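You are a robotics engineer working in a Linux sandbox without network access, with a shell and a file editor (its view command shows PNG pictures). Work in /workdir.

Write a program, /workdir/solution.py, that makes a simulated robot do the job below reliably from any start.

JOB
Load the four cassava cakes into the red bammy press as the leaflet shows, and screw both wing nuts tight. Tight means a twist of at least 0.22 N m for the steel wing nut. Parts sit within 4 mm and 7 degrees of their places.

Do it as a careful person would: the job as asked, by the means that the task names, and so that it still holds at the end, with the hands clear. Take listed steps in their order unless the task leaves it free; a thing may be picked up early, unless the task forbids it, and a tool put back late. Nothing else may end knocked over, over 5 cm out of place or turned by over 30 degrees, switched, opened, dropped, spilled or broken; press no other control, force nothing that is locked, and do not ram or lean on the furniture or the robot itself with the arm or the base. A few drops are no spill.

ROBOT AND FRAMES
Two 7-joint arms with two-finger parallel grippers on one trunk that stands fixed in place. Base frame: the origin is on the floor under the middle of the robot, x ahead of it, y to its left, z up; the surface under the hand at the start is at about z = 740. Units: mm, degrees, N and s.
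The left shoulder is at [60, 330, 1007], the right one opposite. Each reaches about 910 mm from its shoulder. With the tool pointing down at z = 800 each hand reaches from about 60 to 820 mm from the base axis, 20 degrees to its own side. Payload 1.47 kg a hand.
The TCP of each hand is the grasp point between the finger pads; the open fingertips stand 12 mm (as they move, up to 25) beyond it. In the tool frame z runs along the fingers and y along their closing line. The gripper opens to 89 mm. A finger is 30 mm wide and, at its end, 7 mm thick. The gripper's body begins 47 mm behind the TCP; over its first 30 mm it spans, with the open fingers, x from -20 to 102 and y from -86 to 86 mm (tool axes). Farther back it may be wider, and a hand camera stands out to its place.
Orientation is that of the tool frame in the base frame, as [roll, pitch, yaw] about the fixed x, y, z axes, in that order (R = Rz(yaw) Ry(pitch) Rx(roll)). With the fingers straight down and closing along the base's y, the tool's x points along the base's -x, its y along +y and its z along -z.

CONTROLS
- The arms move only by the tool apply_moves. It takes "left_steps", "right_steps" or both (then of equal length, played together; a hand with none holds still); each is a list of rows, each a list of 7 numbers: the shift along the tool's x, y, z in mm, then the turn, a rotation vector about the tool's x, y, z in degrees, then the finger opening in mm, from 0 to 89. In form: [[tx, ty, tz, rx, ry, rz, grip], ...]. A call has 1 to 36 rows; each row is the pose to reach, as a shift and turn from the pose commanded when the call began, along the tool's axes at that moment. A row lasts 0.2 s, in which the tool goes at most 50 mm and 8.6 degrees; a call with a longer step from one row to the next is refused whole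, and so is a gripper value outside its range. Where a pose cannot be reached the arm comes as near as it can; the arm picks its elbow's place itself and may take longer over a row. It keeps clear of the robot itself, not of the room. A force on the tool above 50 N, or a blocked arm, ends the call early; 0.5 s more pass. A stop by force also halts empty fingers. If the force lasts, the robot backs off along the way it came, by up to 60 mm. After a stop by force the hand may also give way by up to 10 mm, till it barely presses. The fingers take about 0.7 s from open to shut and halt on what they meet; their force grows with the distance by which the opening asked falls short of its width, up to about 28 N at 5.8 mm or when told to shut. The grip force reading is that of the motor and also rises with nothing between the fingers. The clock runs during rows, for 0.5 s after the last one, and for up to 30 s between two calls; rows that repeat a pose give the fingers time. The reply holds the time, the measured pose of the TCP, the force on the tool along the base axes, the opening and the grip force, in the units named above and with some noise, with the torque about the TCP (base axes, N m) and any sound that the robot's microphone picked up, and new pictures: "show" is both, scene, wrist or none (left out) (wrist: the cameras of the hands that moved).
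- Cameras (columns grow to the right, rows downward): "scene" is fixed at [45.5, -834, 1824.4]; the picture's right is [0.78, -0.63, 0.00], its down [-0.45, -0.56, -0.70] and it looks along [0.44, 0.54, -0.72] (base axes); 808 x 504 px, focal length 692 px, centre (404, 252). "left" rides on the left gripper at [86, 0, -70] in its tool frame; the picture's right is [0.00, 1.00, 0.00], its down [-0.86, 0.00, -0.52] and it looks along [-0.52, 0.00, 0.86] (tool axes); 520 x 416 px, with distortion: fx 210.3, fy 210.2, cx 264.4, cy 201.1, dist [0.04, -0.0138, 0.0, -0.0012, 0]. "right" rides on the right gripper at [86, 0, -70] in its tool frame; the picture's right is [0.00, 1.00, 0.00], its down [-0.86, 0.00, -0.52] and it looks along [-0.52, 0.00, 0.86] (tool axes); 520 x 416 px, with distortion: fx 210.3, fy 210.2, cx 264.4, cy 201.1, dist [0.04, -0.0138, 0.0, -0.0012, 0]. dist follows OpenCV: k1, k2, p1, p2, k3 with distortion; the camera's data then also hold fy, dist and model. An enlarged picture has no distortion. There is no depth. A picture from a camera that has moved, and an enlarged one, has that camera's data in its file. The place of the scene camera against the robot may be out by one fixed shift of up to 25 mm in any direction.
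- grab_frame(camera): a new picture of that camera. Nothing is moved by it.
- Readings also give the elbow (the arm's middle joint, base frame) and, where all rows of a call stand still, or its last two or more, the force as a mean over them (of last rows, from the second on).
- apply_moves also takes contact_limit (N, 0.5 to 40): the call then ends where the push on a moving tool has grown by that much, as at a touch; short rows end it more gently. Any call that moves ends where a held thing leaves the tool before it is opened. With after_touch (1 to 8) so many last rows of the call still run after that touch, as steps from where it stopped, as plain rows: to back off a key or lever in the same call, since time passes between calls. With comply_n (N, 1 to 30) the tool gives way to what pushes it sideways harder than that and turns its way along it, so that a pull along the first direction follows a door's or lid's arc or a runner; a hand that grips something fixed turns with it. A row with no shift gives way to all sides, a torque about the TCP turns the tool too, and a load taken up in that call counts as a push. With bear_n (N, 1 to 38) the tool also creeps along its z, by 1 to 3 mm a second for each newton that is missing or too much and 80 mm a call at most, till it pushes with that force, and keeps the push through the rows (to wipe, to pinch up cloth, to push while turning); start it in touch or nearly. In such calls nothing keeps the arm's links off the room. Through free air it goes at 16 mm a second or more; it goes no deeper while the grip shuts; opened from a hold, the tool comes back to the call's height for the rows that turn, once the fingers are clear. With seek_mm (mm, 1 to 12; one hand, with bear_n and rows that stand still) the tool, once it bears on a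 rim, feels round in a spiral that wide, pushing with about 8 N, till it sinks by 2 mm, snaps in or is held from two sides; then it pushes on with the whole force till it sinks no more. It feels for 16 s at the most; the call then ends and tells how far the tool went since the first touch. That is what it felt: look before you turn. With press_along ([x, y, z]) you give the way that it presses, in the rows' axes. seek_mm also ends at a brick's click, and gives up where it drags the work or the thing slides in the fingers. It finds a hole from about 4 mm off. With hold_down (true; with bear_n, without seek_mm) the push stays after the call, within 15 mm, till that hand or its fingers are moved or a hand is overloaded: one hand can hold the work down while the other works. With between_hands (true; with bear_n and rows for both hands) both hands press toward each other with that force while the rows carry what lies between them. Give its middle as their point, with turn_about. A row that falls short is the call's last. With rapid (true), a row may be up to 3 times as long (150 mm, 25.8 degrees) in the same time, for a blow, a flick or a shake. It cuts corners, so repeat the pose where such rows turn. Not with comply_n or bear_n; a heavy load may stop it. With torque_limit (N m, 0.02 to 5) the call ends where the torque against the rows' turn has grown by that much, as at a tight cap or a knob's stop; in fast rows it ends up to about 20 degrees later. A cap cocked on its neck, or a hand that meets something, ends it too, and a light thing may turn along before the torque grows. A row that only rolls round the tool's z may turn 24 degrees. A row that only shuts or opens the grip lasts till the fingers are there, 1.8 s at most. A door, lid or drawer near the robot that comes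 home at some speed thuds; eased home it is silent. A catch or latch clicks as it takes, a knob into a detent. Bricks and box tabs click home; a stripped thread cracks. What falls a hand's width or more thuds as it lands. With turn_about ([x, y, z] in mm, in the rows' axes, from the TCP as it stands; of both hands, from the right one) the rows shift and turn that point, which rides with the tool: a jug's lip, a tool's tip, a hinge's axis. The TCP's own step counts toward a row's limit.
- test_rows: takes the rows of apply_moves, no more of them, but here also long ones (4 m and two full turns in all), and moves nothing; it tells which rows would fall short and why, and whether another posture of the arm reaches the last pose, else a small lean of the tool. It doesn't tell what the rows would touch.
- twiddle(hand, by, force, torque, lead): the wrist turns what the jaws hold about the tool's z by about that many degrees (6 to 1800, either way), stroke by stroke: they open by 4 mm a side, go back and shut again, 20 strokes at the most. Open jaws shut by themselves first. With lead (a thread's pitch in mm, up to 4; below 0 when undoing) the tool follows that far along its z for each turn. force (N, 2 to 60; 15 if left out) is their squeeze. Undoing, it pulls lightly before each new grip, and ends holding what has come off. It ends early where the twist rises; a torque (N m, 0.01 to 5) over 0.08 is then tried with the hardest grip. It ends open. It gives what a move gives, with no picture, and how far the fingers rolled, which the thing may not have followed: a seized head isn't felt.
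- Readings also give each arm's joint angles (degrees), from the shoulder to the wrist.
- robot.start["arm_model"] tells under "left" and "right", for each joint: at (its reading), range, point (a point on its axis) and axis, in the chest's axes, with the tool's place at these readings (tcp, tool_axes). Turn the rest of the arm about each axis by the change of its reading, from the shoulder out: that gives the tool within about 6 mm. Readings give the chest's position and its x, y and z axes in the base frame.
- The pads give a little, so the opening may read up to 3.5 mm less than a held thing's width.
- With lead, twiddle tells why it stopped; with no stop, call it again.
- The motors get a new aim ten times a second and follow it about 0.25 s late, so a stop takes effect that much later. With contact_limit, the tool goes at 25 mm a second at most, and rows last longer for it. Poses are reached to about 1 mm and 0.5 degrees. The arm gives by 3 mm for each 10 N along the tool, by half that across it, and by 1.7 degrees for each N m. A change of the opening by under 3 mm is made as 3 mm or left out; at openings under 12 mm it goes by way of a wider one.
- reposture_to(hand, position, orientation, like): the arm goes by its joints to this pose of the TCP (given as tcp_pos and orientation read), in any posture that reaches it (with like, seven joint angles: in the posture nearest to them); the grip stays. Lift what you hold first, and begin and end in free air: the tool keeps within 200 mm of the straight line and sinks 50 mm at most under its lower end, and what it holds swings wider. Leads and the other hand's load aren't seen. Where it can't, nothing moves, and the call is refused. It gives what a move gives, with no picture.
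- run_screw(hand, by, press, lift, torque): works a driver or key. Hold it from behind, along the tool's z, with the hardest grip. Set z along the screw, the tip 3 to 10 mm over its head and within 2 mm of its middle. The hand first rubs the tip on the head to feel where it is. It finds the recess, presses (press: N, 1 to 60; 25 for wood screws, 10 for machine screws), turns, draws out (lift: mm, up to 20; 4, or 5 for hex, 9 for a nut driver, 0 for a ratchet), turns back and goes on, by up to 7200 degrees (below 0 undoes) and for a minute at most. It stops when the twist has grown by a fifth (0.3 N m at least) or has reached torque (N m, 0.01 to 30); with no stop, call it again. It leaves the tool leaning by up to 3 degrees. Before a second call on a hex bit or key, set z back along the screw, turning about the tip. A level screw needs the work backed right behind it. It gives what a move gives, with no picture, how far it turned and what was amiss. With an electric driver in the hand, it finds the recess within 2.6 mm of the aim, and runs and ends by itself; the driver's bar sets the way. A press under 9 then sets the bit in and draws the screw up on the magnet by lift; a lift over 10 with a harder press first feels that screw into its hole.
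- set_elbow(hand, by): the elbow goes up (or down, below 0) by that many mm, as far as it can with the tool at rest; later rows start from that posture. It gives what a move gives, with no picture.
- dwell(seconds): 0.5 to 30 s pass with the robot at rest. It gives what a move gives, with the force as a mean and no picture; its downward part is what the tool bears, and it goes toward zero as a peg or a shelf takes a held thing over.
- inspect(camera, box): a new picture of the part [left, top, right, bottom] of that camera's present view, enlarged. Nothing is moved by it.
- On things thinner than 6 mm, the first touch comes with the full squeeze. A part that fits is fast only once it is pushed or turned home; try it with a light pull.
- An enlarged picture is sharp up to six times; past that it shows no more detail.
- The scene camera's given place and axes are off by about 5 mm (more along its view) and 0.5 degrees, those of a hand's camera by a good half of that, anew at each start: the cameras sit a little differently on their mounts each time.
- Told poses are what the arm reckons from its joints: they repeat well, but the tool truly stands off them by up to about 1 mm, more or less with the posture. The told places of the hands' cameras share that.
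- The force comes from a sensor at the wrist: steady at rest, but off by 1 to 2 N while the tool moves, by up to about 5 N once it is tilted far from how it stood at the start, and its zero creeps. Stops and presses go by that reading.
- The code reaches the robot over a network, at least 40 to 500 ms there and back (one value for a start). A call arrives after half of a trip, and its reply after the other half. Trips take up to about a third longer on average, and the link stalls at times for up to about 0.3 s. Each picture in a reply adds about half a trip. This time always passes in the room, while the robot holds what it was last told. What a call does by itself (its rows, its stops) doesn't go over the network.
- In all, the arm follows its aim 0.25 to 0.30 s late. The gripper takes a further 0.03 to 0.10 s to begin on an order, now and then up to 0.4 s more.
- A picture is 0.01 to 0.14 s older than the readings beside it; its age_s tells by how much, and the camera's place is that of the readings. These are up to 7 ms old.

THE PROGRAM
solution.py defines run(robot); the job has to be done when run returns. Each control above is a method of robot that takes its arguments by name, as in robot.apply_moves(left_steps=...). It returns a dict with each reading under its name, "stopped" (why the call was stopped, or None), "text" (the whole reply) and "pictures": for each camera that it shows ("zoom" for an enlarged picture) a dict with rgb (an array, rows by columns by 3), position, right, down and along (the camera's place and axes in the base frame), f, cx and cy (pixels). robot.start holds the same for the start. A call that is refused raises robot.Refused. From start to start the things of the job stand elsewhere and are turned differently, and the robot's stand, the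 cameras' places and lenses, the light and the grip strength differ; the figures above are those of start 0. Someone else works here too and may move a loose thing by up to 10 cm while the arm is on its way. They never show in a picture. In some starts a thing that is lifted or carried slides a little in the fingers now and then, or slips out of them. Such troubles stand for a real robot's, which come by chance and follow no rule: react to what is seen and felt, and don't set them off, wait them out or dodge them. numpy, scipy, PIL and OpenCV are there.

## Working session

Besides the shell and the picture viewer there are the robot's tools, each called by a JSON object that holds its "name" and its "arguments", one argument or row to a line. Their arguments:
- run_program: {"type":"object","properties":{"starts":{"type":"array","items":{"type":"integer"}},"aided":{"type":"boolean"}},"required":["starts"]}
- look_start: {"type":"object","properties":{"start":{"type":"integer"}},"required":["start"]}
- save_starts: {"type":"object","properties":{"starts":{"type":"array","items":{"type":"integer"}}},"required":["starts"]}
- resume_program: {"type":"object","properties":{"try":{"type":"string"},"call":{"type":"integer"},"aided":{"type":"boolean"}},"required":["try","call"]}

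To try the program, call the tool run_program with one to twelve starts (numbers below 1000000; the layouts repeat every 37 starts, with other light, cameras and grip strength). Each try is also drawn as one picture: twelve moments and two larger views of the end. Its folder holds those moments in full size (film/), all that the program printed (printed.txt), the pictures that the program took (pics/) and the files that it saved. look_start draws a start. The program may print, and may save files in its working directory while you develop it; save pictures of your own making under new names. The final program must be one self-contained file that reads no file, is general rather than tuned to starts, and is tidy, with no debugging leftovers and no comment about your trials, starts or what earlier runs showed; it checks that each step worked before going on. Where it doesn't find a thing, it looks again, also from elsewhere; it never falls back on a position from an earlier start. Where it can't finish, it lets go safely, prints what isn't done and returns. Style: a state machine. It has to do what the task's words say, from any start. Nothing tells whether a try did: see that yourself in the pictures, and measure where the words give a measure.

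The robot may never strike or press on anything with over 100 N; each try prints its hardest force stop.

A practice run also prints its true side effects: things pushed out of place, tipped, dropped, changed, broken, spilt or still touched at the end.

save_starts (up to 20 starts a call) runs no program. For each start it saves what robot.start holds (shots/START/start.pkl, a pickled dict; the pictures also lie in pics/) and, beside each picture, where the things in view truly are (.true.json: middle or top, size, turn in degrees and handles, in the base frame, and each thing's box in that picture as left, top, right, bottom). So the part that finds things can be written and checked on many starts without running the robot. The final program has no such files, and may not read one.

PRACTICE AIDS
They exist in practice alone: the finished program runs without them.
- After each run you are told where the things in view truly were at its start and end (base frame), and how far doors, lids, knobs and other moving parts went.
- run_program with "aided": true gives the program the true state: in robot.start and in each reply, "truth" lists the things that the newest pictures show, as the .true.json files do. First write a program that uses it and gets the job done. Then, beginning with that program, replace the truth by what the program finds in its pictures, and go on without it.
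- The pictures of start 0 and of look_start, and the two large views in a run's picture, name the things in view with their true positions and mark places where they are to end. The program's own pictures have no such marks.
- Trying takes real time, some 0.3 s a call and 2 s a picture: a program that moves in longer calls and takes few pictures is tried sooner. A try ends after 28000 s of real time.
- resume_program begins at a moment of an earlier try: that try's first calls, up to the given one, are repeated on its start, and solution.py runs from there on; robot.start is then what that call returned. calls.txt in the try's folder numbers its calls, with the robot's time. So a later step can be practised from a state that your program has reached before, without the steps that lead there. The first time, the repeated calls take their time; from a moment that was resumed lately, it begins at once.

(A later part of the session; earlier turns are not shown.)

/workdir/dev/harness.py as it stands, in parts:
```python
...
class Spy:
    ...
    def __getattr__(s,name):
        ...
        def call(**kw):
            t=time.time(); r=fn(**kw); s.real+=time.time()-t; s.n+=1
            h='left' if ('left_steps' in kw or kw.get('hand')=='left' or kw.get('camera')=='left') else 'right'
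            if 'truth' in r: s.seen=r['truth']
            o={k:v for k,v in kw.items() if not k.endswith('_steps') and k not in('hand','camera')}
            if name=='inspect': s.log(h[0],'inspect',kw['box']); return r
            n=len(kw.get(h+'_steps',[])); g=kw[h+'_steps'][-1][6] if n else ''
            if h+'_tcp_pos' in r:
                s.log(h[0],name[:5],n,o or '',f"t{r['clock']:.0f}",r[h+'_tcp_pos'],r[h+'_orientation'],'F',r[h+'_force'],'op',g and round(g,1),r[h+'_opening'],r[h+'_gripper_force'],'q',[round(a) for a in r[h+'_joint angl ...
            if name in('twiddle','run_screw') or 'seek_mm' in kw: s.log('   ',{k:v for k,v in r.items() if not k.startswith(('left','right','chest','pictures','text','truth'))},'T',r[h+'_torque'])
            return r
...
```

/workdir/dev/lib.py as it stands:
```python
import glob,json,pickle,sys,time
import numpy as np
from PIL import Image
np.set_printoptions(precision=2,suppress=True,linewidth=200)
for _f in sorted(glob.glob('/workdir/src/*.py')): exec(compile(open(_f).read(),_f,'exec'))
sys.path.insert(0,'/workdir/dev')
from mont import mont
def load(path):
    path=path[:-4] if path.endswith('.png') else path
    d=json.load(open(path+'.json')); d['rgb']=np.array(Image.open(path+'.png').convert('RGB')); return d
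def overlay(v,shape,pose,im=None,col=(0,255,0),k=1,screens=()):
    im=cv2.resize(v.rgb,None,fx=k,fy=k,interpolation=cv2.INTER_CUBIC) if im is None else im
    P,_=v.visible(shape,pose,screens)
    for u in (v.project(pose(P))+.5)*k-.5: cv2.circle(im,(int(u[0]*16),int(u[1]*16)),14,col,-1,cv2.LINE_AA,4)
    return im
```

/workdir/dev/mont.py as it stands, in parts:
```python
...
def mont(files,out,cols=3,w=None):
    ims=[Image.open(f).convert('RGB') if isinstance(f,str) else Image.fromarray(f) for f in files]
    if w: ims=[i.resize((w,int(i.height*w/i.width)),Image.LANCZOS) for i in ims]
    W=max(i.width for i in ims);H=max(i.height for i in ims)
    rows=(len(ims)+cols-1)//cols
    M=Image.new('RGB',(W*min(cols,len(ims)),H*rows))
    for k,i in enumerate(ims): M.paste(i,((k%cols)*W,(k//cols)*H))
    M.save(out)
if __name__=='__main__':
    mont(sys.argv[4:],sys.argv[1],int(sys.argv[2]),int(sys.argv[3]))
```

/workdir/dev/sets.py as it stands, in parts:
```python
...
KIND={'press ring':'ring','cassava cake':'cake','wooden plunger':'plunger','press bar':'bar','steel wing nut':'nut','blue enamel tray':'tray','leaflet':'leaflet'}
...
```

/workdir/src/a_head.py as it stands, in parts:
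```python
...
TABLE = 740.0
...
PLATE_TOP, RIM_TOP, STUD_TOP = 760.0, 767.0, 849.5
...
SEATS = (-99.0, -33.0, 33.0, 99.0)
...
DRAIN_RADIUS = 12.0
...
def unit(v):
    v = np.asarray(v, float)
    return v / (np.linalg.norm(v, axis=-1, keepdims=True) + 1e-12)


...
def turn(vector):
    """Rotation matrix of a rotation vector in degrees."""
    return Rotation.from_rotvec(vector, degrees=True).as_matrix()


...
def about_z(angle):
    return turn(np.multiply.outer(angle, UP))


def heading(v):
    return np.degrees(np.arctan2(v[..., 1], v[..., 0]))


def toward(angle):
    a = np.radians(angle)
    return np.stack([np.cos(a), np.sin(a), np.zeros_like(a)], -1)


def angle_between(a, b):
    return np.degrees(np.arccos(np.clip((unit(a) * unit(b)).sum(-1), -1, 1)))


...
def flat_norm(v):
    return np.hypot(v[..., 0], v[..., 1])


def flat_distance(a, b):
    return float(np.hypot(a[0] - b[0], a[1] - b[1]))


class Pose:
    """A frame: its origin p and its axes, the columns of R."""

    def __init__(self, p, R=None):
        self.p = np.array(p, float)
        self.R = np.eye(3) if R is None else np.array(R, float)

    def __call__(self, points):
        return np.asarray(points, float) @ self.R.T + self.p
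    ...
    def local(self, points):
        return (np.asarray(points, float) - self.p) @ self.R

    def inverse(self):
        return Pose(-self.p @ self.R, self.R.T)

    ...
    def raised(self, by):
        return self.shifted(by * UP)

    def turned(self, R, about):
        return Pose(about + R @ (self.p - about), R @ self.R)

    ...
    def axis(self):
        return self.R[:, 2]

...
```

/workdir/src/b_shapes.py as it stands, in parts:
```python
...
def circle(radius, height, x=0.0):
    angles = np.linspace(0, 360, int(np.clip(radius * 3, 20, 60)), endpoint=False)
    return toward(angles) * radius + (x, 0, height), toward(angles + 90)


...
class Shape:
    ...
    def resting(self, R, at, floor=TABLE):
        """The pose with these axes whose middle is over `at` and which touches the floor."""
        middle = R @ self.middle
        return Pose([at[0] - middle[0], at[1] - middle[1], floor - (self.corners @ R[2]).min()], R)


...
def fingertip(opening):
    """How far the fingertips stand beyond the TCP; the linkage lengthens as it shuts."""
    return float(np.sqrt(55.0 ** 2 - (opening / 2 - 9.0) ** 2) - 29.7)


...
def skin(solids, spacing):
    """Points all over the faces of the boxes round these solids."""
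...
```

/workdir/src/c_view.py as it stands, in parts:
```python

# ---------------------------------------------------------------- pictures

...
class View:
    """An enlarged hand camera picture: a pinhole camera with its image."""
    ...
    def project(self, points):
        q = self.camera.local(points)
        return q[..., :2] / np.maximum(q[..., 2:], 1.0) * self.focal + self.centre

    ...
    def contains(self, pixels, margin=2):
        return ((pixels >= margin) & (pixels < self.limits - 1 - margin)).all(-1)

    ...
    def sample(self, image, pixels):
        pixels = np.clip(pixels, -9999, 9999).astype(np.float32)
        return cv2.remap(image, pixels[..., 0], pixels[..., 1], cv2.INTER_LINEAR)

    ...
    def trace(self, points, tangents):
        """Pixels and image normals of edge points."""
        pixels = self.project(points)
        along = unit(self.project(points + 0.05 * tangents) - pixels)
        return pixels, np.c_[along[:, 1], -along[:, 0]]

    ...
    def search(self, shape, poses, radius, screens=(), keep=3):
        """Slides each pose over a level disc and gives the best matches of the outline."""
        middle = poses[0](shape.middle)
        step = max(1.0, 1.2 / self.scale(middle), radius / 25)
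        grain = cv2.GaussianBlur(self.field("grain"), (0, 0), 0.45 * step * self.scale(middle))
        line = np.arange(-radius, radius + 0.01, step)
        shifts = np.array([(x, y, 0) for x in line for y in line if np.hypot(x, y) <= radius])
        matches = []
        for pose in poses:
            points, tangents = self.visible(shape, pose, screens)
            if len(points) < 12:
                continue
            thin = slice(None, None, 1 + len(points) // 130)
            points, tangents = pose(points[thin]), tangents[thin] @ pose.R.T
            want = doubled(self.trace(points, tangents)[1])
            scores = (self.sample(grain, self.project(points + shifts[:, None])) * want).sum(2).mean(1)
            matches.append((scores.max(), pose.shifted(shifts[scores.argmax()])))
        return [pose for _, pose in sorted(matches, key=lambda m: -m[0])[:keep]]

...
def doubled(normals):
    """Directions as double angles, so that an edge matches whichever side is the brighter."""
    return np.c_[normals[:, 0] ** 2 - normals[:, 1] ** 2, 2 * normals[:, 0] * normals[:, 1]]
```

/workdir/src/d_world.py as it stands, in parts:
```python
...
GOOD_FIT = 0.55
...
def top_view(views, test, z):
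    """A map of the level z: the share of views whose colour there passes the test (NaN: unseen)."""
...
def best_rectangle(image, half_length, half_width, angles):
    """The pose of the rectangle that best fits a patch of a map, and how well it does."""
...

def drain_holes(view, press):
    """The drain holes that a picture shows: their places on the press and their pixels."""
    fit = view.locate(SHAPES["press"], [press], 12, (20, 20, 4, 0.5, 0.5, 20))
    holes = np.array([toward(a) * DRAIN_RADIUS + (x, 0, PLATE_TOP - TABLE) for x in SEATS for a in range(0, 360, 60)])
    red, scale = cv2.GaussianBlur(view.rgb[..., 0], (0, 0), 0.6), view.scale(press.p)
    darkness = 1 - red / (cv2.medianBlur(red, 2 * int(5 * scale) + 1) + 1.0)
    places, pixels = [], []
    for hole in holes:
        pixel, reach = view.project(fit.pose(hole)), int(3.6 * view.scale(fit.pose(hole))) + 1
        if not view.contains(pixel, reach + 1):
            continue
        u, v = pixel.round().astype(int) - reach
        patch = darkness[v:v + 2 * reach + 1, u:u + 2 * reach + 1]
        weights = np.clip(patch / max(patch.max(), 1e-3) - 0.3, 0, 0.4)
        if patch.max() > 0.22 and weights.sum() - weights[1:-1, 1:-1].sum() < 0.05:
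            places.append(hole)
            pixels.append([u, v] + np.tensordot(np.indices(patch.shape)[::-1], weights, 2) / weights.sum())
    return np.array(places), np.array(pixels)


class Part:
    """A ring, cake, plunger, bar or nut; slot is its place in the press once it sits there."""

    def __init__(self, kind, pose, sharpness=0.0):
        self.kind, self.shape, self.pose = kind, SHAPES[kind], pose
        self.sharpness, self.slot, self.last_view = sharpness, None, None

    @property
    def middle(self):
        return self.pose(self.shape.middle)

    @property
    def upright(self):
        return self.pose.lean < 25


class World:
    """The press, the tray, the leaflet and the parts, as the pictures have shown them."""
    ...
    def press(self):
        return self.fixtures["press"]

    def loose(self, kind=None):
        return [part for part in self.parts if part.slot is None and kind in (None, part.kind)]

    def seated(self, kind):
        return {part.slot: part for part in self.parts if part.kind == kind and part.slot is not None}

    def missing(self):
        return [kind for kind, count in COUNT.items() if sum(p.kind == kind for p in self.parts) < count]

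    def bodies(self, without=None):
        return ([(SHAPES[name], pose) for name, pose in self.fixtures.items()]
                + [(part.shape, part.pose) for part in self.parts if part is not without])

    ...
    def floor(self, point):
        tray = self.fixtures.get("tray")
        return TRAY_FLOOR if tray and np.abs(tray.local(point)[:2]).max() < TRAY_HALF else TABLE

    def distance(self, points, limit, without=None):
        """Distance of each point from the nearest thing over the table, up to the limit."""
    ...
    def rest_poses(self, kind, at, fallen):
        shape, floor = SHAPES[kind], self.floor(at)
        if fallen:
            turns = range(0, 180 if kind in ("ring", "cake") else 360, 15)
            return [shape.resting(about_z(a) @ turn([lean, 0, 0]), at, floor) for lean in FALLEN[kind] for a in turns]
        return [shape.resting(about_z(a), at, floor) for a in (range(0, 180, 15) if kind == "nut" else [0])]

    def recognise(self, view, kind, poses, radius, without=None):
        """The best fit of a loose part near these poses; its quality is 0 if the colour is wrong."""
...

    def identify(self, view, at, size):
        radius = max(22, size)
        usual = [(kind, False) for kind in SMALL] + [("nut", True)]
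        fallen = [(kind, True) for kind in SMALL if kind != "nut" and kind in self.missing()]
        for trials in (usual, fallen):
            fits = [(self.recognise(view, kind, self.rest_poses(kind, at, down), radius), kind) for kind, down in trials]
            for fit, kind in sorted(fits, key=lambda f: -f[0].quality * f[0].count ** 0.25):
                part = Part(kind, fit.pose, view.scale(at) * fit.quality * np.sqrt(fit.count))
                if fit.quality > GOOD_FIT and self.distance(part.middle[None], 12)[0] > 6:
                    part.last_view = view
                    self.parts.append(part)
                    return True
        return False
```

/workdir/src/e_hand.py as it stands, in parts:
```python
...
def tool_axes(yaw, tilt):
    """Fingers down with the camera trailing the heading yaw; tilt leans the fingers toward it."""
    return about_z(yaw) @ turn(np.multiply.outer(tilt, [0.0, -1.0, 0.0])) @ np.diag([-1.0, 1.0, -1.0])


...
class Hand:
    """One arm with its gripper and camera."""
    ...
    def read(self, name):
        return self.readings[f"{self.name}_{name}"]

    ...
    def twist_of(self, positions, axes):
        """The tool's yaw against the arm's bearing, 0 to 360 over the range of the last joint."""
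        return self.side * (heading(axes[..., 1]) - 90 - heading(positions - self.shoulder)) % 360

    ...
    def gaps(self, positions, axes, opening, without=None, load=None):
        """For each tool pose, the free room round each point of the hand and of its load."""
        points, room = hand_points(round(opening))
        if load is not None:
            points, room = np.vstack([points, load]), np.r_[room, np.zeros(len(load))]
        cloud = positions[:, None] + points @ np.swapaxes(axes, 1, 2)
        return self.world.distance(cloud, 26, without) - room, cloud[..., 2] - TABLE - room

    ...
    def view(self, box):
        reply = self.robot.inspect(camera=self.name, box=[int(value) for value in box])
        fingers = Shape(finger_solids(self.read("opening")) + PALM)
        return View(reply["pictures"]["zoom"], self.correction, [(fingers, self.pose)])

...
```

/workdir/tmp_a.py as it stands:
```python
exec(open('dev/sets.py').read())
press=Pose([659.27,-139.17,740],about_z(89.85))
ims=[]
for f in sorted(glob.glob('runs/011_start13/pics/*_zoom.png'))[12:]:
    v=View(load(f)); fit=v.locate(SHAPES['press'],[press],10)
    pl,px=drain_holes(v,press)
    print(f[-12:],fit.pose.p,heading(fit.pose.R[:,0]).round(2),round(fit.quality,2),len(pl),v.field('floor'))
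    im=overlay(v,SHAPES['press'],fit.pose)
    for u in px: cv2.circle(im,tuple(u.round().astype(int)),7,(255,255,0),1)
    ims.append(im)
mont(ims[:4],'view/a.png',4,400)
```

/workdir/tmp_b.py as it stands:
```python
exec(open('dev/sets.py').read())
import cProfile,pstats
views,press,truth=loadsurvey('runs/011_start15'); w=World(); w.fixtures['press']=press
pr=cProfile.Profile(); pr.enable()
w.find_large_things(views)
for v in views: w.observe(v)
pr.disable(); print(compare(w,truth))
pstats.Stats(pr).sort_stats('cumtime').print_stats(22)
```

```bash
cd /workdir && python - <<'EOF'
s=open('src/d_world.py').read()
a=s.index('def drain_holes'); b=s.index('class Part:')
s=s[:a]+'''def drain_holes(view, press):
    """The drain holes that a picture shows: their places on the press and their pixels."""
    red, scale = cv2.GaussianBlur(view.rgb[..., 0], (0, 0), 0.6), view.scale(press.p)
    darkness = (1 - red / (cv2.medianBlur(red, 2 * int(5 * scale) + 1) + 1.0)).astype(np.float32)
    spots = np.minimum(cv2.GaussianBlur(darkness, (0, 0), 0.6 * scale), 0.25)
    shifts, places, pixels = disc(13, 0.6), [], []
    for seat in SEATS:
        holes = toward(np.arange(0.0, 360, 60)) * DRAIN_RADIUS + (seat, 0, PLATE_TOP - TABLE)
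        shift = shifts[view.sample(spots, view.project(press(holes) + shifts[:, None])).sum(1).argmax()]
        found = []
        for hole in holes:
            pixel, reach = view.project(press(hole) + shift), int(3.6 * view.scale(press(hole))) + 1
            if view.contains(pixel, reach + 1):
                u, v = pixel.round().astype(int) - reach
                patch = darkness[v:v + 2 * reach + 1, u:u + 2 * reach + 1]
                weights = np.clip(patch / max(patch.max(), 1e-3) - 0.35, 0, 0.4)
                if patch.max() > 0.2 and weights.sum() - weights[1:-1, 1:-1].sum() < 0.1:
                    found.append((hole, np.tensordot(np.indices(patch.shape)[::-1], weights, 2) / weights.sum() + (u, v)))
        if len(found) >= 4:
            places += [hole for hole, _ in found]
            pixels += [pixel for _, pixel in found]
    return np.array(places), np.array(pixels)


'''+s[b:]
a=s.index('    def identify')
s=s[:a]+'''    def identify(self, view, at, size):
        rounds = [([("ring", False), ("cake", False), ("plunger", False)], 0.78),
                  ([("nut", False), ("nut", True)], GOOD_FIT),
                  ([(kind, True) for kind in ("ring", "cake", "plunger") if kind in self.missing()], 0.7)]
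        fits = []
        for trials, needed in rounds:
            for kind, fallen in trials:
                radius = max(12, size - 8) if kind == "nut" else max(22, size)
                fit = self.recognise(view, kind, self.rest_poses(kind, at, fallen), radius)
                part = Part(kind, fit.pose, view.scale(at) * fit.quality * np.sqrt(fit.count))
                if self.distance(part.middle[None], 12)[0] > 4:
                    fits.append((fit.quality, part))
            good = [(quality * part.sharpness, part) for quality, part in fits if quality > needed]
            if good:
                part = max(good, key=lambda pair: pair[0])[1]
                part.last_view = view
                self.parts.append(part)
                return True
        return False


'''
s=s.replace("turns = range(0, 180 if kind in (\"ring\", \"cake\") else 360, 15)","turns = range(0, 180 if kind in (\"ring\", \"cake\") else 360, 15)")
open('src/d_world.py','w').write(s)
s=open('src/c_view.py').read()
s=s.replace('''        line = np.arange(-radius, radius + 0.01, step)
        shifts = np.array([(x, y, 0) for x in line for y in line if np.hypot(x, y) <= radius])
        matches = []''','''        shifts, matches = disc(radius, step), []''')
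s=s.replace('''            want = doubled(self.trace(points, tangents)[1])
            scores = (self.sample(grain, self.project(points + shifts[:, None])) * want).sum(2).mean(1)
''','''            want = doubled(self.trace(points, tangents)[1]).astype(np.float32)
            x, y, z = ((shifts @ self.camera.R).T[..., None].astype(np.float32)
                       + self.camera.local(points).T[:, None].astype(np.float32))
            columns, rows = (value / z * self.focal + float(centre) for value, centre in zip((x, y), self.centre))
            scores = cv2.remap(grain, columns, rows, cv2.INTER_LINEAR).reshape(len(shifts), -1) @ want.ravel() / len(want)
''')
s=s.replace("step = max(1.0, 1.2 / self.scale(middle), radius / 25)","step = max(1.0, 1.3 / self.scale(middle), radius / 22)")
open('src/c_view.py','w').write(s)
s=open('src/a_head.py').read()
s=s.replace('''class Pose:''','''def disc(radius, step):
    """Level shifts on a square grid, up to the radius."""
    line = np.arange(-int(radius / step), int(radius / step) + 1) * step
    grid = np.stack(np.meshgrid(line, line, 0.0), -1).reshape(-1, 3)
    return grid[flat_norm(grid) <= radius]


class Pose:''')
open('src/a_head.py','w').write(s)
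EOF
python tmp_a.py; python tmp_b.py | cut -c1-150 | grep -v '^$' | head -14
```

```text
027_zoom.png [ 666.03 -138.42  740.  ] 89.87 0.38 18 3.5786016225814823
029_zoom.png [ 667.48 -141.15  740.  ] 90.02 0.42 18 3.4565456151962284
032_zoom.png [ 665.21 -144.92  740.  ] 89.48 0.4 18 3.9938794851303103
034_zoom.png [ 662.86 -144.98  740.  ] 90.35 0.39 24 3.746405816078186
040_zoom.png [ 661.73 -140.16  740.  ] 89.94 0.84 18 2.805606555938721
043_zoom.png [ 660.58 -142.71  740.  ] 89.87 0.84 17 2.547641158103943
045_zoom.png [ 660.97 -143.23  740.  ] 89.87 0.85 18 2.7226821660995486
maxerr 1.6 
         1627285 function calls in 9.855 seconds
   Ordered by: cumulative time
   List reduced from 273 to 22 due to restriction <22>
   ncalls  tottime  percall  cumtime  percall filename:lineno(function)
       12    0.001    0.000    6.685    0.557 /workdir/src/d_world.py:199(observe)
      144    0.004    0.000    6.371    0.044 /workdir/src/c_view.py:155(locate)
      132    0.064    0.000    6.366    0.048 /workdir/src/d_world.py:173(recognise)
       12    0.014    0.001    6.004    0.500 /workdir/src/d_world.py:220(find_small_things)
       22    0.004    0.000    5.832    0.265 /workdir/src/d_world.py:241(identify)
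      144    0.795    0.006    3.282    0.023 /workdir/src/c_view.py:105(search)
        1    0.008    0.008    3.170    3.170 /workdir/src/d_world.py:132(find_large_things)
      214    0.140    0.001    3.085    0.014 /workdir/src/c_view.py:125(fit)
     1735    0.026    0.000    2.932    0.002 /workdir/src/c_view.py:100(visible)
```

```bash
cd /workdir && cat > src/f_plan.py <<'EOF'
# ---------------------------------------------------------------- planning

# Of an upright part: the height of the grip on it, the least height of the fingertips, its width.
HOLD = {"ring": (24, 10, 51), "cake": (17, 9, 42), "plunger": (31, 17, 22), "bar": (11, 2, 34), "nut": (16.5, 4, 39.5)}
# In the press: the height of a part's foot, of the rim that it has to pass, and of the lowest fingertip.
FOOT = {"ring": PLATE_TOP, "cake": PLATE_TOP, "plunger": 782.0, "bar": 822.0, "nut": 846.6}
RIM = {"ring": RIM_TOP, "cake": 796.0, "plunger": 796.0, "bar": STUD_TOP, "nut": STUD_TOP}
FINGER_FLOOR = {"ring": 769.0, "cake": 798.0, "plunger": 798.0, "bar": 823.0, "nut": 842.0}
TILTS = (0, 10, -10, 20, -20, 30, -30, 38, -38, 45, -45)
ALL_ROUND = np.arange(0.0, 360.0, 10.0)
HOVER = 70.0

Grip = namedtuple("Grip", "cost tool width square")
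Goal = namedtuple("Goal", "cost pose turns slot")
Move = namedtuple("Move", "cost hand part width opening pick place slot")


def grip_pose(point, yaw, tilt, lowest, width):
    """The tool pose whose pads close on the point with their lowest corner at this height."""
    R = tool_axes(yaw, float(tilt))
    sine, cosine, height = abs(R[2, 0]), -R[2, 2], point[2] - lowest
    behind = max(min(5, height / (sine + cosine)), (height - PAD_HALF * sine) / cosine)
    aside = PAD_HALF - (height - behind * cosine) / sine if tilt else 0.0
    return Pose(point + (behind - fingertip(width)) * R[:, 2] + aside * np.sign(R[2, 0]) * R[:, 0], R)


def lowest_finger(tool, width):
    return tool([(x, 0, fingertip(width)) for x in (-PAD_HALF, PAD_HALF)])[:, 2].min()


def stood_up(pose, rest=0.0):
    """The pose turned about its foot, the shortest way, until it leans by no more than the rest."""
    return pose.turned(turn(unit(np.cross(pose.axis, UP)) * max(0.0, pose.lean - rest)), pose.p)


def grips(kind, pose):
    """Ways to hold a part. A square grip is one by which it can be stood up or set in."""
    foot, across = pose(SHAPES[kind].corners)[:, 2].min(), pose.R[:, 0]
    if pose.lean < 25:
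        height, lowest, width = HOLD[kind]
        holds = [(pose((0, 0, height)), across, lowest, width, True, 0)]
        if kind == "bar":
            holds = [(pose((side * x, 0, height)), -side * pose.R[:, 1], lowest, width, True, x / 4)
                     for x in (30, 50, 70) for side in (1, -1)]
    else:
        height, lowest, width = {"ring": (18, 12, 51), "cake": (11, 9, 42), "plunger": (33, 2, 22),
                                 "nut": (16.5, 1.5, 39.5)}[kind]
        across = across if kind == "nut" else np.cross(pose.axis, UP)
        holds = [(pose((0, 0, height)), across, lowest, width, True, 0)]
        if kind == "nut":
            holds += [(pose((3.5 * side, 0, 11.2)), pose.R @ (0.835, 0, 0.55 * side), lowest, 36.8, False, 25)
                      for side in (1, -1)]
    ways = (-90,) if kind == "bar" or (pose.lean < 25 and kind != "nut") else (-90, 90)
    found = [Grip(cost + 0.5 * abs(tilt), grip_pose(point, heading(across) + way, tilt, foot + lowest, width), width, square)
             for point, across, lowest, width, square, cost in holds for way in ways for tilt in TILTS]
    if kind == "bar":
        found = [grip for grip in found if sees_hole(grip.tool, pose)]
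    return sorted((grip._replace(tool=pose.inverse() @ grip.tool) for grip in found), key=lambda grip: grip.cost)


def sees_hole(tool, bar):
    """Whether the hand's camera sees the bar out to beyond its nearer hole."""
    end = bar((np.sign(bar.local(tool.p)[0]) * (STUDS[1] + 14), 0, 18))
    there = (tool @ Pose(CAMERA_PLACE, CAMERA_AXES)).local(end)
    return there[2] > 0 and there[1] / there[2] * CAMERA_FOCAL + CAMERA_CENTRE[1] > 15


class Planner:
    """Chooses the hand, the grip and the goal for the next part."""

    def __init__(self, world, hands):
        self.world, self.hands = world, hands
        self.spoilt, self.known = [], {}

    def slot_pose(self, kind, slot):
        ring = self.world.seated("ring").get(slot) if kind in ("cake", "plunger") else None
        place = ring.pose.p if ring else self.world.press(({"bar": (0,), "nut": STUDS}.get(kind, SEATS)[slot], 0, 0))
        return Pose([place[0], place[1], FOOT[kind]], self.world.press.R)

    def free_slots(self, kind):
        return [slot for slot in range(COUNT[kind]) if slot not in self.world.seated(kind)]

    def stances(self, hand, tool, pivot, turns, opening, without=None):
        """The tool pose turned round a pivot: what each turn costs (inf if it cannot be), and the poses."""
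        key = (hand.name, np.r_[tool.p, pivot, 100 * tool.R.ravel(), len(turns), opening].round().tobytes())
        if key not in self.known:
            positions, axes = pivot + about_z(turns) @ (tool.p - pivot), about_z(turns) @ tool.R
            slack = np.minimum(hand.slack(positions, axes), hand.slack(positions + 105 * UP, axes))
            costs = np.where(slack > 0, 0.4 * np.maximum(0, 25 - slack), np.inf)
            reached = np.flatnonzero(slack > 0)
            if len(reached):
                around, above = hand.gaps(positions[reached], axes[reached], opening, without)
                costs[reached] += np.sqrt((np.maximum(0, 8 - around) ** 2).sum(1))
                costs[reached[(around.min(1) < 1.2) | (above.min(1) < 0.5)]] = np.inf
            for pose in self.spoilt:
                costs += 40 * ((flat_norm(positions - pose.p) < 25) & (angle_between(axes[..., 0], pose.R[:, 0]) < 28))
            self.known[key] = costs, positions, axes
        return self.known[key]

    def best_move(self, part, pose, goals):
        """The cheapest move of a part that lies at this pose to one of goals(grip)."""
        best = None
        turns = ALL_ROUND if pose.lean < 25 and part.kind not in ("nut", "bar") else np.zeros(1)
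        for grip in grips(part.kind, pose):
            if best and grip.cost + 15 > best.cost:
                break
            for hand in self.hands:
                for gap, cost in ((7, 0), (4, 15)):
                    picks = self.stances(hand, pose @ grip.tool, pose.p, turns, grip.width + 2 * gap, part)
                    if np.isfinite(picks[0]).any():
                        break
                else:
                    continue
                twists = hand.twist_of(*picks[1:])
                starts = grip.cost + cost + picks[0] + 0.02 * np.abs(twists - hand.twist)
                for goal in goals(grip):
                    places = self.stances(hand, goal.pose @ grip.tool, goal.pose.p, goal.turns, grip.width + 8, part)
                    totals = (starts[:, None] + goal.cost + places[0]
                              + 0.05 * np.abs(twists[:, None] - hand.twist_of(*places[1:])))
                    i, j = np.unravel_index(totals.argmin(), totals.shape)
                    if totals[i, j] < (best.cost if best else np.inf):
                        best = Move(totals[i, j], hand, part, grip.width, grip.width + 2 * gap,
                                    Pose(picks[1][i], picks[2][i]), Pose(places[1][j], places[2][j]), goal.slot)
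        return best

    def slot_goal(self, kind, slot, grip):
        pose = self.slot_pose(kind, slot)
        lift = max(0.0, FINGER_FLOOR[kind] - lowest_finger(pose @ grip.tool, grip.width))
        return Goal(0, pose.raised(lift), np.array([0.0, 180.0]) if kind == "bar" else ALL_ROUND, slot)

    def table_goal(self, part, R, spot, grip, turns=ALL_ROUND, cost=0.0):
        pose = part.shape.resting(R, spot, self.world.floor(spot))
        lift = max(0.0, self.world.floor(spot) + 1.5 - lowest_finger(pose @ grip.tool, grip.width))
        return Goal(cost + lift, pose.raised(lift), turns, None)

    def spots(self, part, near):
        """Open places on the table, the best first."""
        grid = disc(480, 30) + self.world.press.p + 12 * UP
        grid = grid[(grid[:, 0] > 340) & (grid[:, 0] < self.world.press.p[0] + 120)]
        room = self.world.distance(grid, 110, part)
        reach = np.min([flat_norm(grid - hand.shoulder) for hand in self.hands], axis=0)
        costs = (0.4 * (110 - room) + 0.03 * (flat_norm(grid - near) + flat_norm(grid - self.world.press.p))
                 + 0.1 * np.maximum(0, np.abs(reach - 500) - 80))
        chosen = []
        for index in np.argsort(costs):
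            if room[index] > part.shape.size + 12 and all(flat_distance(grid[index], s) > 70 for _, s in chosen):
                chosen.append((costs[index], grid[index]))
        return chosen[:20]

    def onward(self, part, pose, spots):
        """The move that sets an upright part in, or that stands a fallen one up."""
        def goals(grip):
            if pose.lean < 25:
                return [self.slot_goal(part.kind, slot, grip) for slot in self.free_slots(part.kind)]
            options = [(rest, stood_up(pose, rest).R) for rest in (0, 8, 15, 22)]
            options = [(rest, R) for rest, R in options if angle_between(R @ grip.tool.axis, -UP) < 47]
            return [self.table_goal(part, R, spot, grip, cost=cost + 1.5 * rest)
                    for rest, R in options[:2] for cost, spot in spots if grip.square]

        return self.best_move(part, pose, goals)

    def detour(self, part):
        """A move to another place on the table from which the part can go on."""
        fallback = None
        for cost, spot in self.spots(part, part.middle):
            if flat_distance(spot, part.middle) < 40 and part.upright:
                continue
            moves = []
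            for angle in [0.0] if part.upright else np.arange(0.0, 360.0, 30.0):
                R = about_z(angle) @ part.pose.R
                turns = ALL_ROUND if part.upright else np.zeros(1)
                move = self.best_move(part, part.pose, lambda grip: [self.table_goal(part, R, spot, grip, turns)])
                after = move and self.onward(part, move.place @ move.pick.inverse() @ part.pose, [(0, spot)])
                fallback = fallback or move
                if after:
                    moves.append(move._replace(cost=move.cost + after.cost))
            if moves:
                return min(moves, key=lambda move: move.cost)
        return fallback

    def plan(self, kind):
        """The next move that brings a part of this kind nearer to its place, if there is one."""
        self.known = {}
        parts, slots = self.world.loose(kind), self.free_slots(kind)
        moves = [[self.best_move(part, part.pose, lambda grip: [self.slot_goal(kind, slot, grip)])
                  if part.upright else None for slot in slots] for part in parts]
        costs = np.array([[move.cost if move else 500 for move in row] for row in moves])
        chosen = [moves[i][j] for i, j in zip(*linear_sum_assignment(costs)) if moves[i][j]]
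        if chosen:
            return min(chosen, key=lambda move: move.cost + 0.02 * flat_distance(move.pick.p, move.hand.pose.p))
        for part in parts:
            move = None if part.upright else self.onward(part, part.pose, self.spots(part, part.middle)[:5])
            move = move or (self.detour(part) if kind != "bar" else None)
            if move:
                return move
        return self.make_room(parts)

    def make_room(self, parts):
        """A move that takes a neighbour away from a part that no grip fits."""
        for part in parts:
            for other in sorted(self.world.loose(), key=lambda p: flat_distance(p.middle, part.middle))[1:4]:
                if other.kind != "bar" and flat_distance(other.middle, part.middle) < part.shape.size + 80:
                    far = [spot for _, spot in self.spots(other, other.middle) if flat_distance(spot, part.middle) > 150]
                    move = self.best_move(other, other.pose, lambda grip: [
                        self.table_goal(other, other.pose.R, spot, grip) for spot in far[:5]])
                    if move:
                        return move
        return None


EOF
cat > dev/plantest.py <<'EOF'
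exec(open('/workdir/dev/sets.py').read())
def truth_world(s):
    th={}
    for c in ('scene','left','right'):
        for t in json.load(open(f'/workdir/shots/{s}/pics/000_{c}.true.json'))['things']: th[t['name']+str(t['centre'])]=t
    st=pickle.load(open(f'/workdir/shots/{s}/start.pkl','rb')); w=World()
    px,py=PRESS[s]; w.fixtures['press']=Pose([px,py,740],about_z(90.)); w.fixtures['leaflet']=Pose([px+203,py,740],about_z(-90.))
    for t in th.values():
        k=KIND.get(t['name']); c=np.array(t['centre'])
        if k=='tray': w.fixtures['tray']=Pose([c[0],c[1],740],about_z(t['yaw']))
        elif k and k!='leaflet':
            R=about_z(t['yaw'] if k in('nut','bar') else 0.)@turn([t['tilt'],0,0])
            w.parts.append(Part(k,SHAPES[k].resting(R,c,t['foot_top_z'][0])))
    return w,st
def scene_press(s):
    st=pickle.load(open(f'/workdir/shots/{s}/start.pkl','rb')); v=View(st['pictures']['scene'])
    red=top_view([v],lambda r,g,b:r>1.7*np.maximum(g,b),758)
    p,sc=best_rectangle(red,*PLATE_HALF,[90.]); p=p.p
    return min([592,662],key=lambda a:abs(a-p[0])),min([-71,-141,-212,-283],key=lambda a:abs(a-p[1]))
import os
if not os.path.exists('/workdir/dev/press.pkl'): pickle.dump({s:scene_press(s) for s in range(20)},open('/workdir/dev/press.pkl','wb'))
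PRESS=pickle.load(open('/workdir/dev/press.pkl','rb'))
def tilt_of(p): return np.degrees(np.arctan2(p.axis@toward(heading(p.R[:,1])-90),-p.axis[2]))
def put(h,pose):
    h.readings[h.name+'_tcp_pos']=pose.p; h.readings[h.name+'_orientation']=Rotation.from_matrix(pose.R).as_euler('xyz',degrees=True)
    h.readings[h.name+'_joint angles']=[0]*6+[h.twist_of(pose.p,pose.R)-180]
def simulate(w,st):
    rd=dict(st); hands=[Hand(None,n,rd,w) for n in('right','left')]; pl=Planner(w,hands); out=[]; tmax=0
    for h in hands: put(h,h.parking)
    for kind in COUNT:
        n=0
        while len(w.seated(kind))<COUNT[kind] and w.loose(kind):
            t=time.time(); m=pl.plan(kind); tmax=max(tmax,time.time()-t); n+=1
            if m is None or n>9: out.append(f'STUCK {kind}'); break
            p=m.part; g=p.pose.inverse()@m.pick; h=m.hand; tag=''
            for o in hands:
                if o is not h: put(o,o.parking)
            try:
                h.way(h.pose,m.pick.raised(HOVER),m.opening,None,None); put(h,m.pick); w.parts.remove(p)
                up=RIM[kind]+22-(m.place@g.inverse()).p[2] if m.slot is not None else 50
                wy=h.way(m.pick,m.place.raised(up),m.width,None,g.local(skin(p.shape.solids,12))); tag=f'^{max(q.p[2] for q in wy)-m.pick.p[2]:.0f}'
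            except Trouble as e: tag='!NOWAY'
            if p not in w.parts: w.parts.append(p)
            put(h,m.place.raised(HOVER)); new=m.place@g.inverse()
            if m.slot is not None: p.slot=m.slot; p.pose=Pose([*new.p[:2],FOOT[kind] if kind!='nut' else 840],new.R)
            else: p.pose=p.shape.resting(stood_up(new).R if new.lean<30 else new.R,new(p.shape.middle))
            out.append(f"{p.kind[0]}{h.name[0].upper()}{'>'+str(m.slot) if m.slot is not None else '>T'}({tilt_of(m.pick):.0f}{'' if abs(tilt_of(m.pick)-tilt_of(m.place))<1 else '/%.0f'%tilt_of(m.place)}){m.cost:.0f}{tag}")
    return ' '.join(out)+f' tmax {tmax:.1f}'
if __name__=='__main__':
    for s in (map(int,sys.argv[1:]) if sys.argv[1:] else range(20)):
        print(s,PRESS[s],simulate(*truth_world(s)),flush=True)
EOF
time python dev/plantest.py
```

```text
0 (592, -71) rL>2(0)14^60 rL>3(0)13^132 rL>0(-10)18^60 rR>1(0)13^84 cR>1(0)16^74 cR>3(0)16^74 cR>0(0)16^120 cR>2(0)16^74 pR>0(10)18^78 pR>1(-10)19^96 pR>2(10)21^78 pL>3(-10)19^78 bR>0(0)22^132 nR>0(0)6^132 nL>1(-10)8^132 tmax 0.4
1 (662, -141) rR>0(0)13^60 rR>1(0)13^72 rL>2(20)22^84 rR>3(-20)29^60 cR>0(0)16^120 cR>3(0)17^74 cR>1(0)16^74 cR>2(0)16^74 pR>1(-10)18^78 pR>0(10)18^78 pR>3(-10)20^78 pL>2(-20)25^96 bR>0(0)19^132 STUCK nut tmax 1.7
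2 (592, -141) rL>3(0)14^132 rL>2(0)19^84 rR>1(0)13^72 rR>0(0)13^72 cR>2(0)16^74 cR>1(0)16^74 cR>0(0)16^74 cR>3(0)16^74 pR>1(10)19^78 pR>0(10)19^78 pL>2(10)19^78 pL>3(-10)20^78 bR>0(0)19^132 nR>0(10)7^132 nL>T(38/-44)51^60 nL>1(-0)4^131 tmax 0.3
3 (592, -71) rL>3(0)14^132 rL>2(0)13^72 rL>1(10)17^72 rR>0(10)14^72 cR>0(0)16^74 cR>2(0)17^74 cR>1(0)16^74 cR>3(0)17^74 pR>0(10)19^78 pR>1(10)19^96 pR>2(10)23^78 pL>3(-10)20^78 bR>0(0)31^132 nR>0(0)11^132 nL>T(-20)56^60 nL>T(-45/37)50^60 nL>1(-0)0^131 tmax 1.5
4 (662, -212) rR>0(10)12^60 rR>1(0)19^72 rR>3(-20)23^60 rL>2(-20)30^84 cR>3(0)16^74 cR>1(0)16^74 cR>2(0)17^74 cR>0(0)16^74 pR>0(10)18^78 pR>1(10)19^78 pL>3(-20)25^132 pL>2(-30)35^132 bR>0(0)23^132 nL>T(-45/37)52^60 nR>0(-0)13^131 STUCK nut tmax 0.4
5 (662, -141) rL>3(10)21^132 rL>2(20)21^72 rR>0(20)17^60 rR>1(0)17^72 cR>1(0)16^74 cR>2(0)16^74 cR>0(0)16^74 cR>3(0)17^74 pR>0(20)25^78 pL>3(-10)20^132 pL>2(20)24^96 pR>1(0)31^96 bR>0(0)20^132 nR>1(-10)11^132 nL>T(-0)44^60 nL>T(38/-44)46^60 nR>0(-10)10^131 tmax 1.6
6 (592, -212) rR>1(0)13^60 rR>0(0)14^132 rL>3(10)18^132 rL>2(-10)21^72 cR>2(0)16^74 cR>3(0)16^74 cR>0(0)16^74 cR>1(0)18^74 pR>0(10)18^78 pR>3(-10)19^78 pR>2(10)23^78 pL>1(30)26^96 bR>0(0)20^132 nR>0(-10)6^132 nR>T(38/-44)48^60 nR>1(0)4^131 tmax 0.5
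7 (592, -212) rR>0(0)13^60 rR>1(0)13^84 rR>2(20)19^72 rR>3(-10)19^60 cR>1(0)16^74 cR>0(0)16^74 cR>3(0)16^74 cR>2(0)16^74 pR>0(10)18^78 pR>2(10)19^78 pR>3(10)20^78 pR>1(-20)25^96 bR>0(0)22^132 nR>1(0)1^132 nL>T(-45/37)50^60 nR>0(-0)6^131 tmax 0.4
8 (662, -141) rR>0(0)15^60 rR>3(0)13^60 rR>1(20)21^72 rL>2(20)22^84 cR>0(0)16^74 cR>1(0)16^74 cR>3(0)17^74 cR>2(0)16^74 pR>0(10)18^78 pR>2(-30)27^78 pR>1(0)29^96 pL>3(-20)25^132 bR>0(0)23^132 nR>1(-10)7^132 nL>T(30/-45)72^144 nR>0(0)5^131 tmax 0.6
9 (662, -71) rL>3(0)14^132 rL>2(10)17^84 rL>1(10)22^72 STUCK ring cR>0(0)0^74 cR>1(0)16^74 cR>2(0)17^74 cR>3(10)20^74 pR>0(0)0^78 pR>2(10)18^78 pR>1(-10)35^78 nR>T(0)9^60 STUCK plunger bR>0(0)29^132 nL>T(38/-44)57^60 nL>1(-0)5^131 nR>T(-0)46^60 nR>T(38/-44)48^60 nR>0(-0)4^131 tmax 1.3
10 (662, -212) rR>0(0)13^60 rR>1(0)13^72 rL>3(30)24^132 rL>2(-20)30^84 cR>0(0)16^74 cR>2(0)16^74 cR>3(0)16^74 cR>1(0)16^74 pR>3(10)19^78 pR>0(10)19^78 pR>2(-20)23^78 pR>1(-10)28^96 bR>0(0)20^132 nR>0(-10)7^132 nL>T(0)44^60 nL>T(38/-44)47^60 nR>1(0)16^131 tmax 1.3
11 (592, -141) rL>3(0)14^132 rL>2(10)17^72 rR>1(0)13^72 rR>0(10)13^72 cR>3(0)16^74 cR>2(0)17^74 cR>1(0)16^74 cR>0(0)16^74 pR>0(10)18^78 pR>3(-10)18^78 pR>1(10)25^96 pL>2(20)22^78 bR>0(0)25^132 nR>0(0)10^132 STUCK nut tmax 1.9
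12 (592, -212) rR>2(0)13^60 rR>0(0)13^120 rR>1(0)13^72 rL>3(10)21^132 cR>0(0)16^74 cR>2(0)16^74 cR>1(0)16^74 cR>3(0)16^74 pR>0(10)19^78 pR>1(10)18^78 pR>3(-10)21^78 pR>2(0)30^96 bR>0(0)20^132 nR>1(0)11^132 nL>T(-10)58^60 nL>T(38/-44)47^60 nR>0(-0)2^132 tmax 1.7
13 (662, -141) rR>1(0)13^60 rR>0(20)22^72 rL>3(10)21^132 rL>2(20)22^84 cR>3(10)15^74 cR>1(10)16^74 cR>0(0)17^74 cR>2(20)20^74 pR>1(10)18^78 pR>0(20)21^96 pL>3(-10)20^132 pL>2(-20)22^96 bR>0(0)22^132 nR>1(-10)7^132 nL>T(-45)71^60 nL>T(38/-44)46^60 nR>0(-10)11^131 tmax 1.2
14 (592, -212) rR>2(0)13^60 rR>1(0)17^84 rR>0(10)19^72 rL>3(10)21^132 cR>1(0)16^74 cR>3(0)16^74 cR>2(0)16^74 cR>0(0)16^74 pR>0(10)19^78 pR>2(10)18^78 pR>1(10)18^78 pR>3(-20)27^78 bR>0(0)20^132 nL>T(20)60^60 nR>T(0)41^60 nL>T(38/-44)50^60 nR>0(0)3^131 nR>T(-45/37)49^60 nR>1(-0)0^131 tmax 2.3
15 (592, -283) rR>1(0)13^60 rR>0(0)13^72 rR>2(0)13^72 rR>3(-45)47^132 cR>1(0)16^74 cR>0(0)16^74 cR>3(0)16^74 cR>2(0)18^74 pR>2(10)19^78 pR>0(10)18^78 pR>3(-10)25^96 pR>1(20)25^96 bR>0(0)24^132 nR>1(10)9^132 STUCK nut tmax 1.8
16 (662, -141) rR>2(10)12^60 rR>0(10)14^72 rR>1(-20)26^72 rL>3(10)25^132 cR>0(0)16^74 cR>2(0)16^74 cR>3(0)17^74 cR>1(0)16^74 pR>0(10)19^78 pR>1(-10)21^78 pR>2(20)24^78 pL>3(-10)20^132 bR>0(0)24^132 nL>1(-20)20^132 nR>T(-10)48^60 nR>T(-45/37)49^60 nR>0(-0)0^131 tmax 1.6
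17 (592, -141) rL>2(10)13^84 rL>3(10)13^132 rL>1(-10)19^72 rR>0(0)13^72 cR>2(0)16^74 cR>3(0)16^74 cR>1(0)16^74 cR>0(0)16^74 pR>1(10)18^78 pR>2(-10)21^96 pR>0(-10)19^78 pL>3(-10)19^132 bR>0(0)28^132 nL>T(38/-44)49^60 nR>0(0)3^131 nR>T(0)50^60 nR>T(30/-45)55^60 nR>1(0)4^131 tmax 2.4
18 (592, -212) rR>3(0)14^60 rR>1(0)13^60 rR>0(20)19^72 rL>2(20)22^72 cR>1(0)16^74 cR>0(0)16^74 cR>2(0)16^74 cR>3(0)17^74 pR>0(10)18^78 pR>1(10)18^78 pR>2(10)19^78 pL>3(10)20^132 bR>0(0)26^132 nR>0(0)2^132 nL>T(38/-44)47^60 nR>1(0)2^131 tmax 0.5
19 (662, -71) rL>3(0)14^132 rR>2(0)13^72 rR>1(0)13^72 rR>0(10)16^72 cR>1(0)16^74 cR>0(0)16^74 cR>2(0)17^74 cR>3(10)20^74 pR>2(-10)22^78 pR>0(10)19^78 pR>1(-10)34^78 STUCK plunger bR>0(0)19^132 nL>T(-10)48^60 nL>T(-45/37)48^60 nL>1(-0)1^131 STUCK nut tmax 2.6
real	2m8.755s
user	2m8.113s
sys	0m0.656s
```

```bash
cd /workdir && cat > dev/drawworld.py <<'EOF'
def draw(w,extra=(),k=0.55):
    im=np.full((int(700*k),int(1300*k),3),40,np.uint8)
    f=lambda P:np.c_[(480-P[:,1])*k,(980-P[:,0])*k].round().astype(np.int32)
    for sh,po in list(w.bodies())+list(extra):
        for _,c in sh.solids: cv2.polylines(im,[cv2.convexHull(f(po(c)))],True,(230,230,230),1)
    for s in ((60,330),(60,-330)): cv2.circle(im,tuple(f(np.array([s],float))[0]),int(714*k),(0,160,0),1)
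    return im
EOF
cat > tmp_a.py <<'EOF'
__name__='x'
exec(open('dev/plantest.py').read()); exec(open('dev/drawworld.py').read())
ims=[]
for s in (1,4,9,11,15,19):
    w,st=truth_world(s); print(s,[sum(p.kind==k for p in w.parts) for k in COUNT]); simulate(w,st)
    print([(p.kind,p.middle.round(),round(p.pose.lean),heading(p.pose.axis).round()) for p in w.loose()]); ims.append(draw(w))
mont(ims,'view/a.png',2)
EOF
python tmp_a.py
```

```text
1 [4, 4, 4, 1, 2]
[('nut', array([750.,  64., 749.]), 90, np.float64(-173.0)), ('nut', array([ 725., -348.,  751.]), 0, np.float64(0.0))]
4 [4, 4, 4, 1, 2]
[('nut', array([ 752., -376.,  751.]), 0, np.float64(0.0))]
9 [4, 4, 4, 1, 2]
[('ring', array([704.,  78., 758.]), 0, np.float64(0.0)), ('plunger', array([ 704., -230.,  760.]), 0, np.float64(0.0))]
11 [4, 4, 4, 1, 2]
[('nut', array([ 514., -105.,  749.]), 90, np.float64(-96.0))]
15 [4, 4, 4, 1, 2]
[('nut', array([ 659., -163.,  749.]), 90, np.float64(-26.0))]
19 [4, 4, 4, 1, 2]
[('plunger', array([726.,  69., 760.]), 0, np.float64(0.0)), ('nut', array([ 723., -251.,  749.]), 90, np.float64(50.0))]
```

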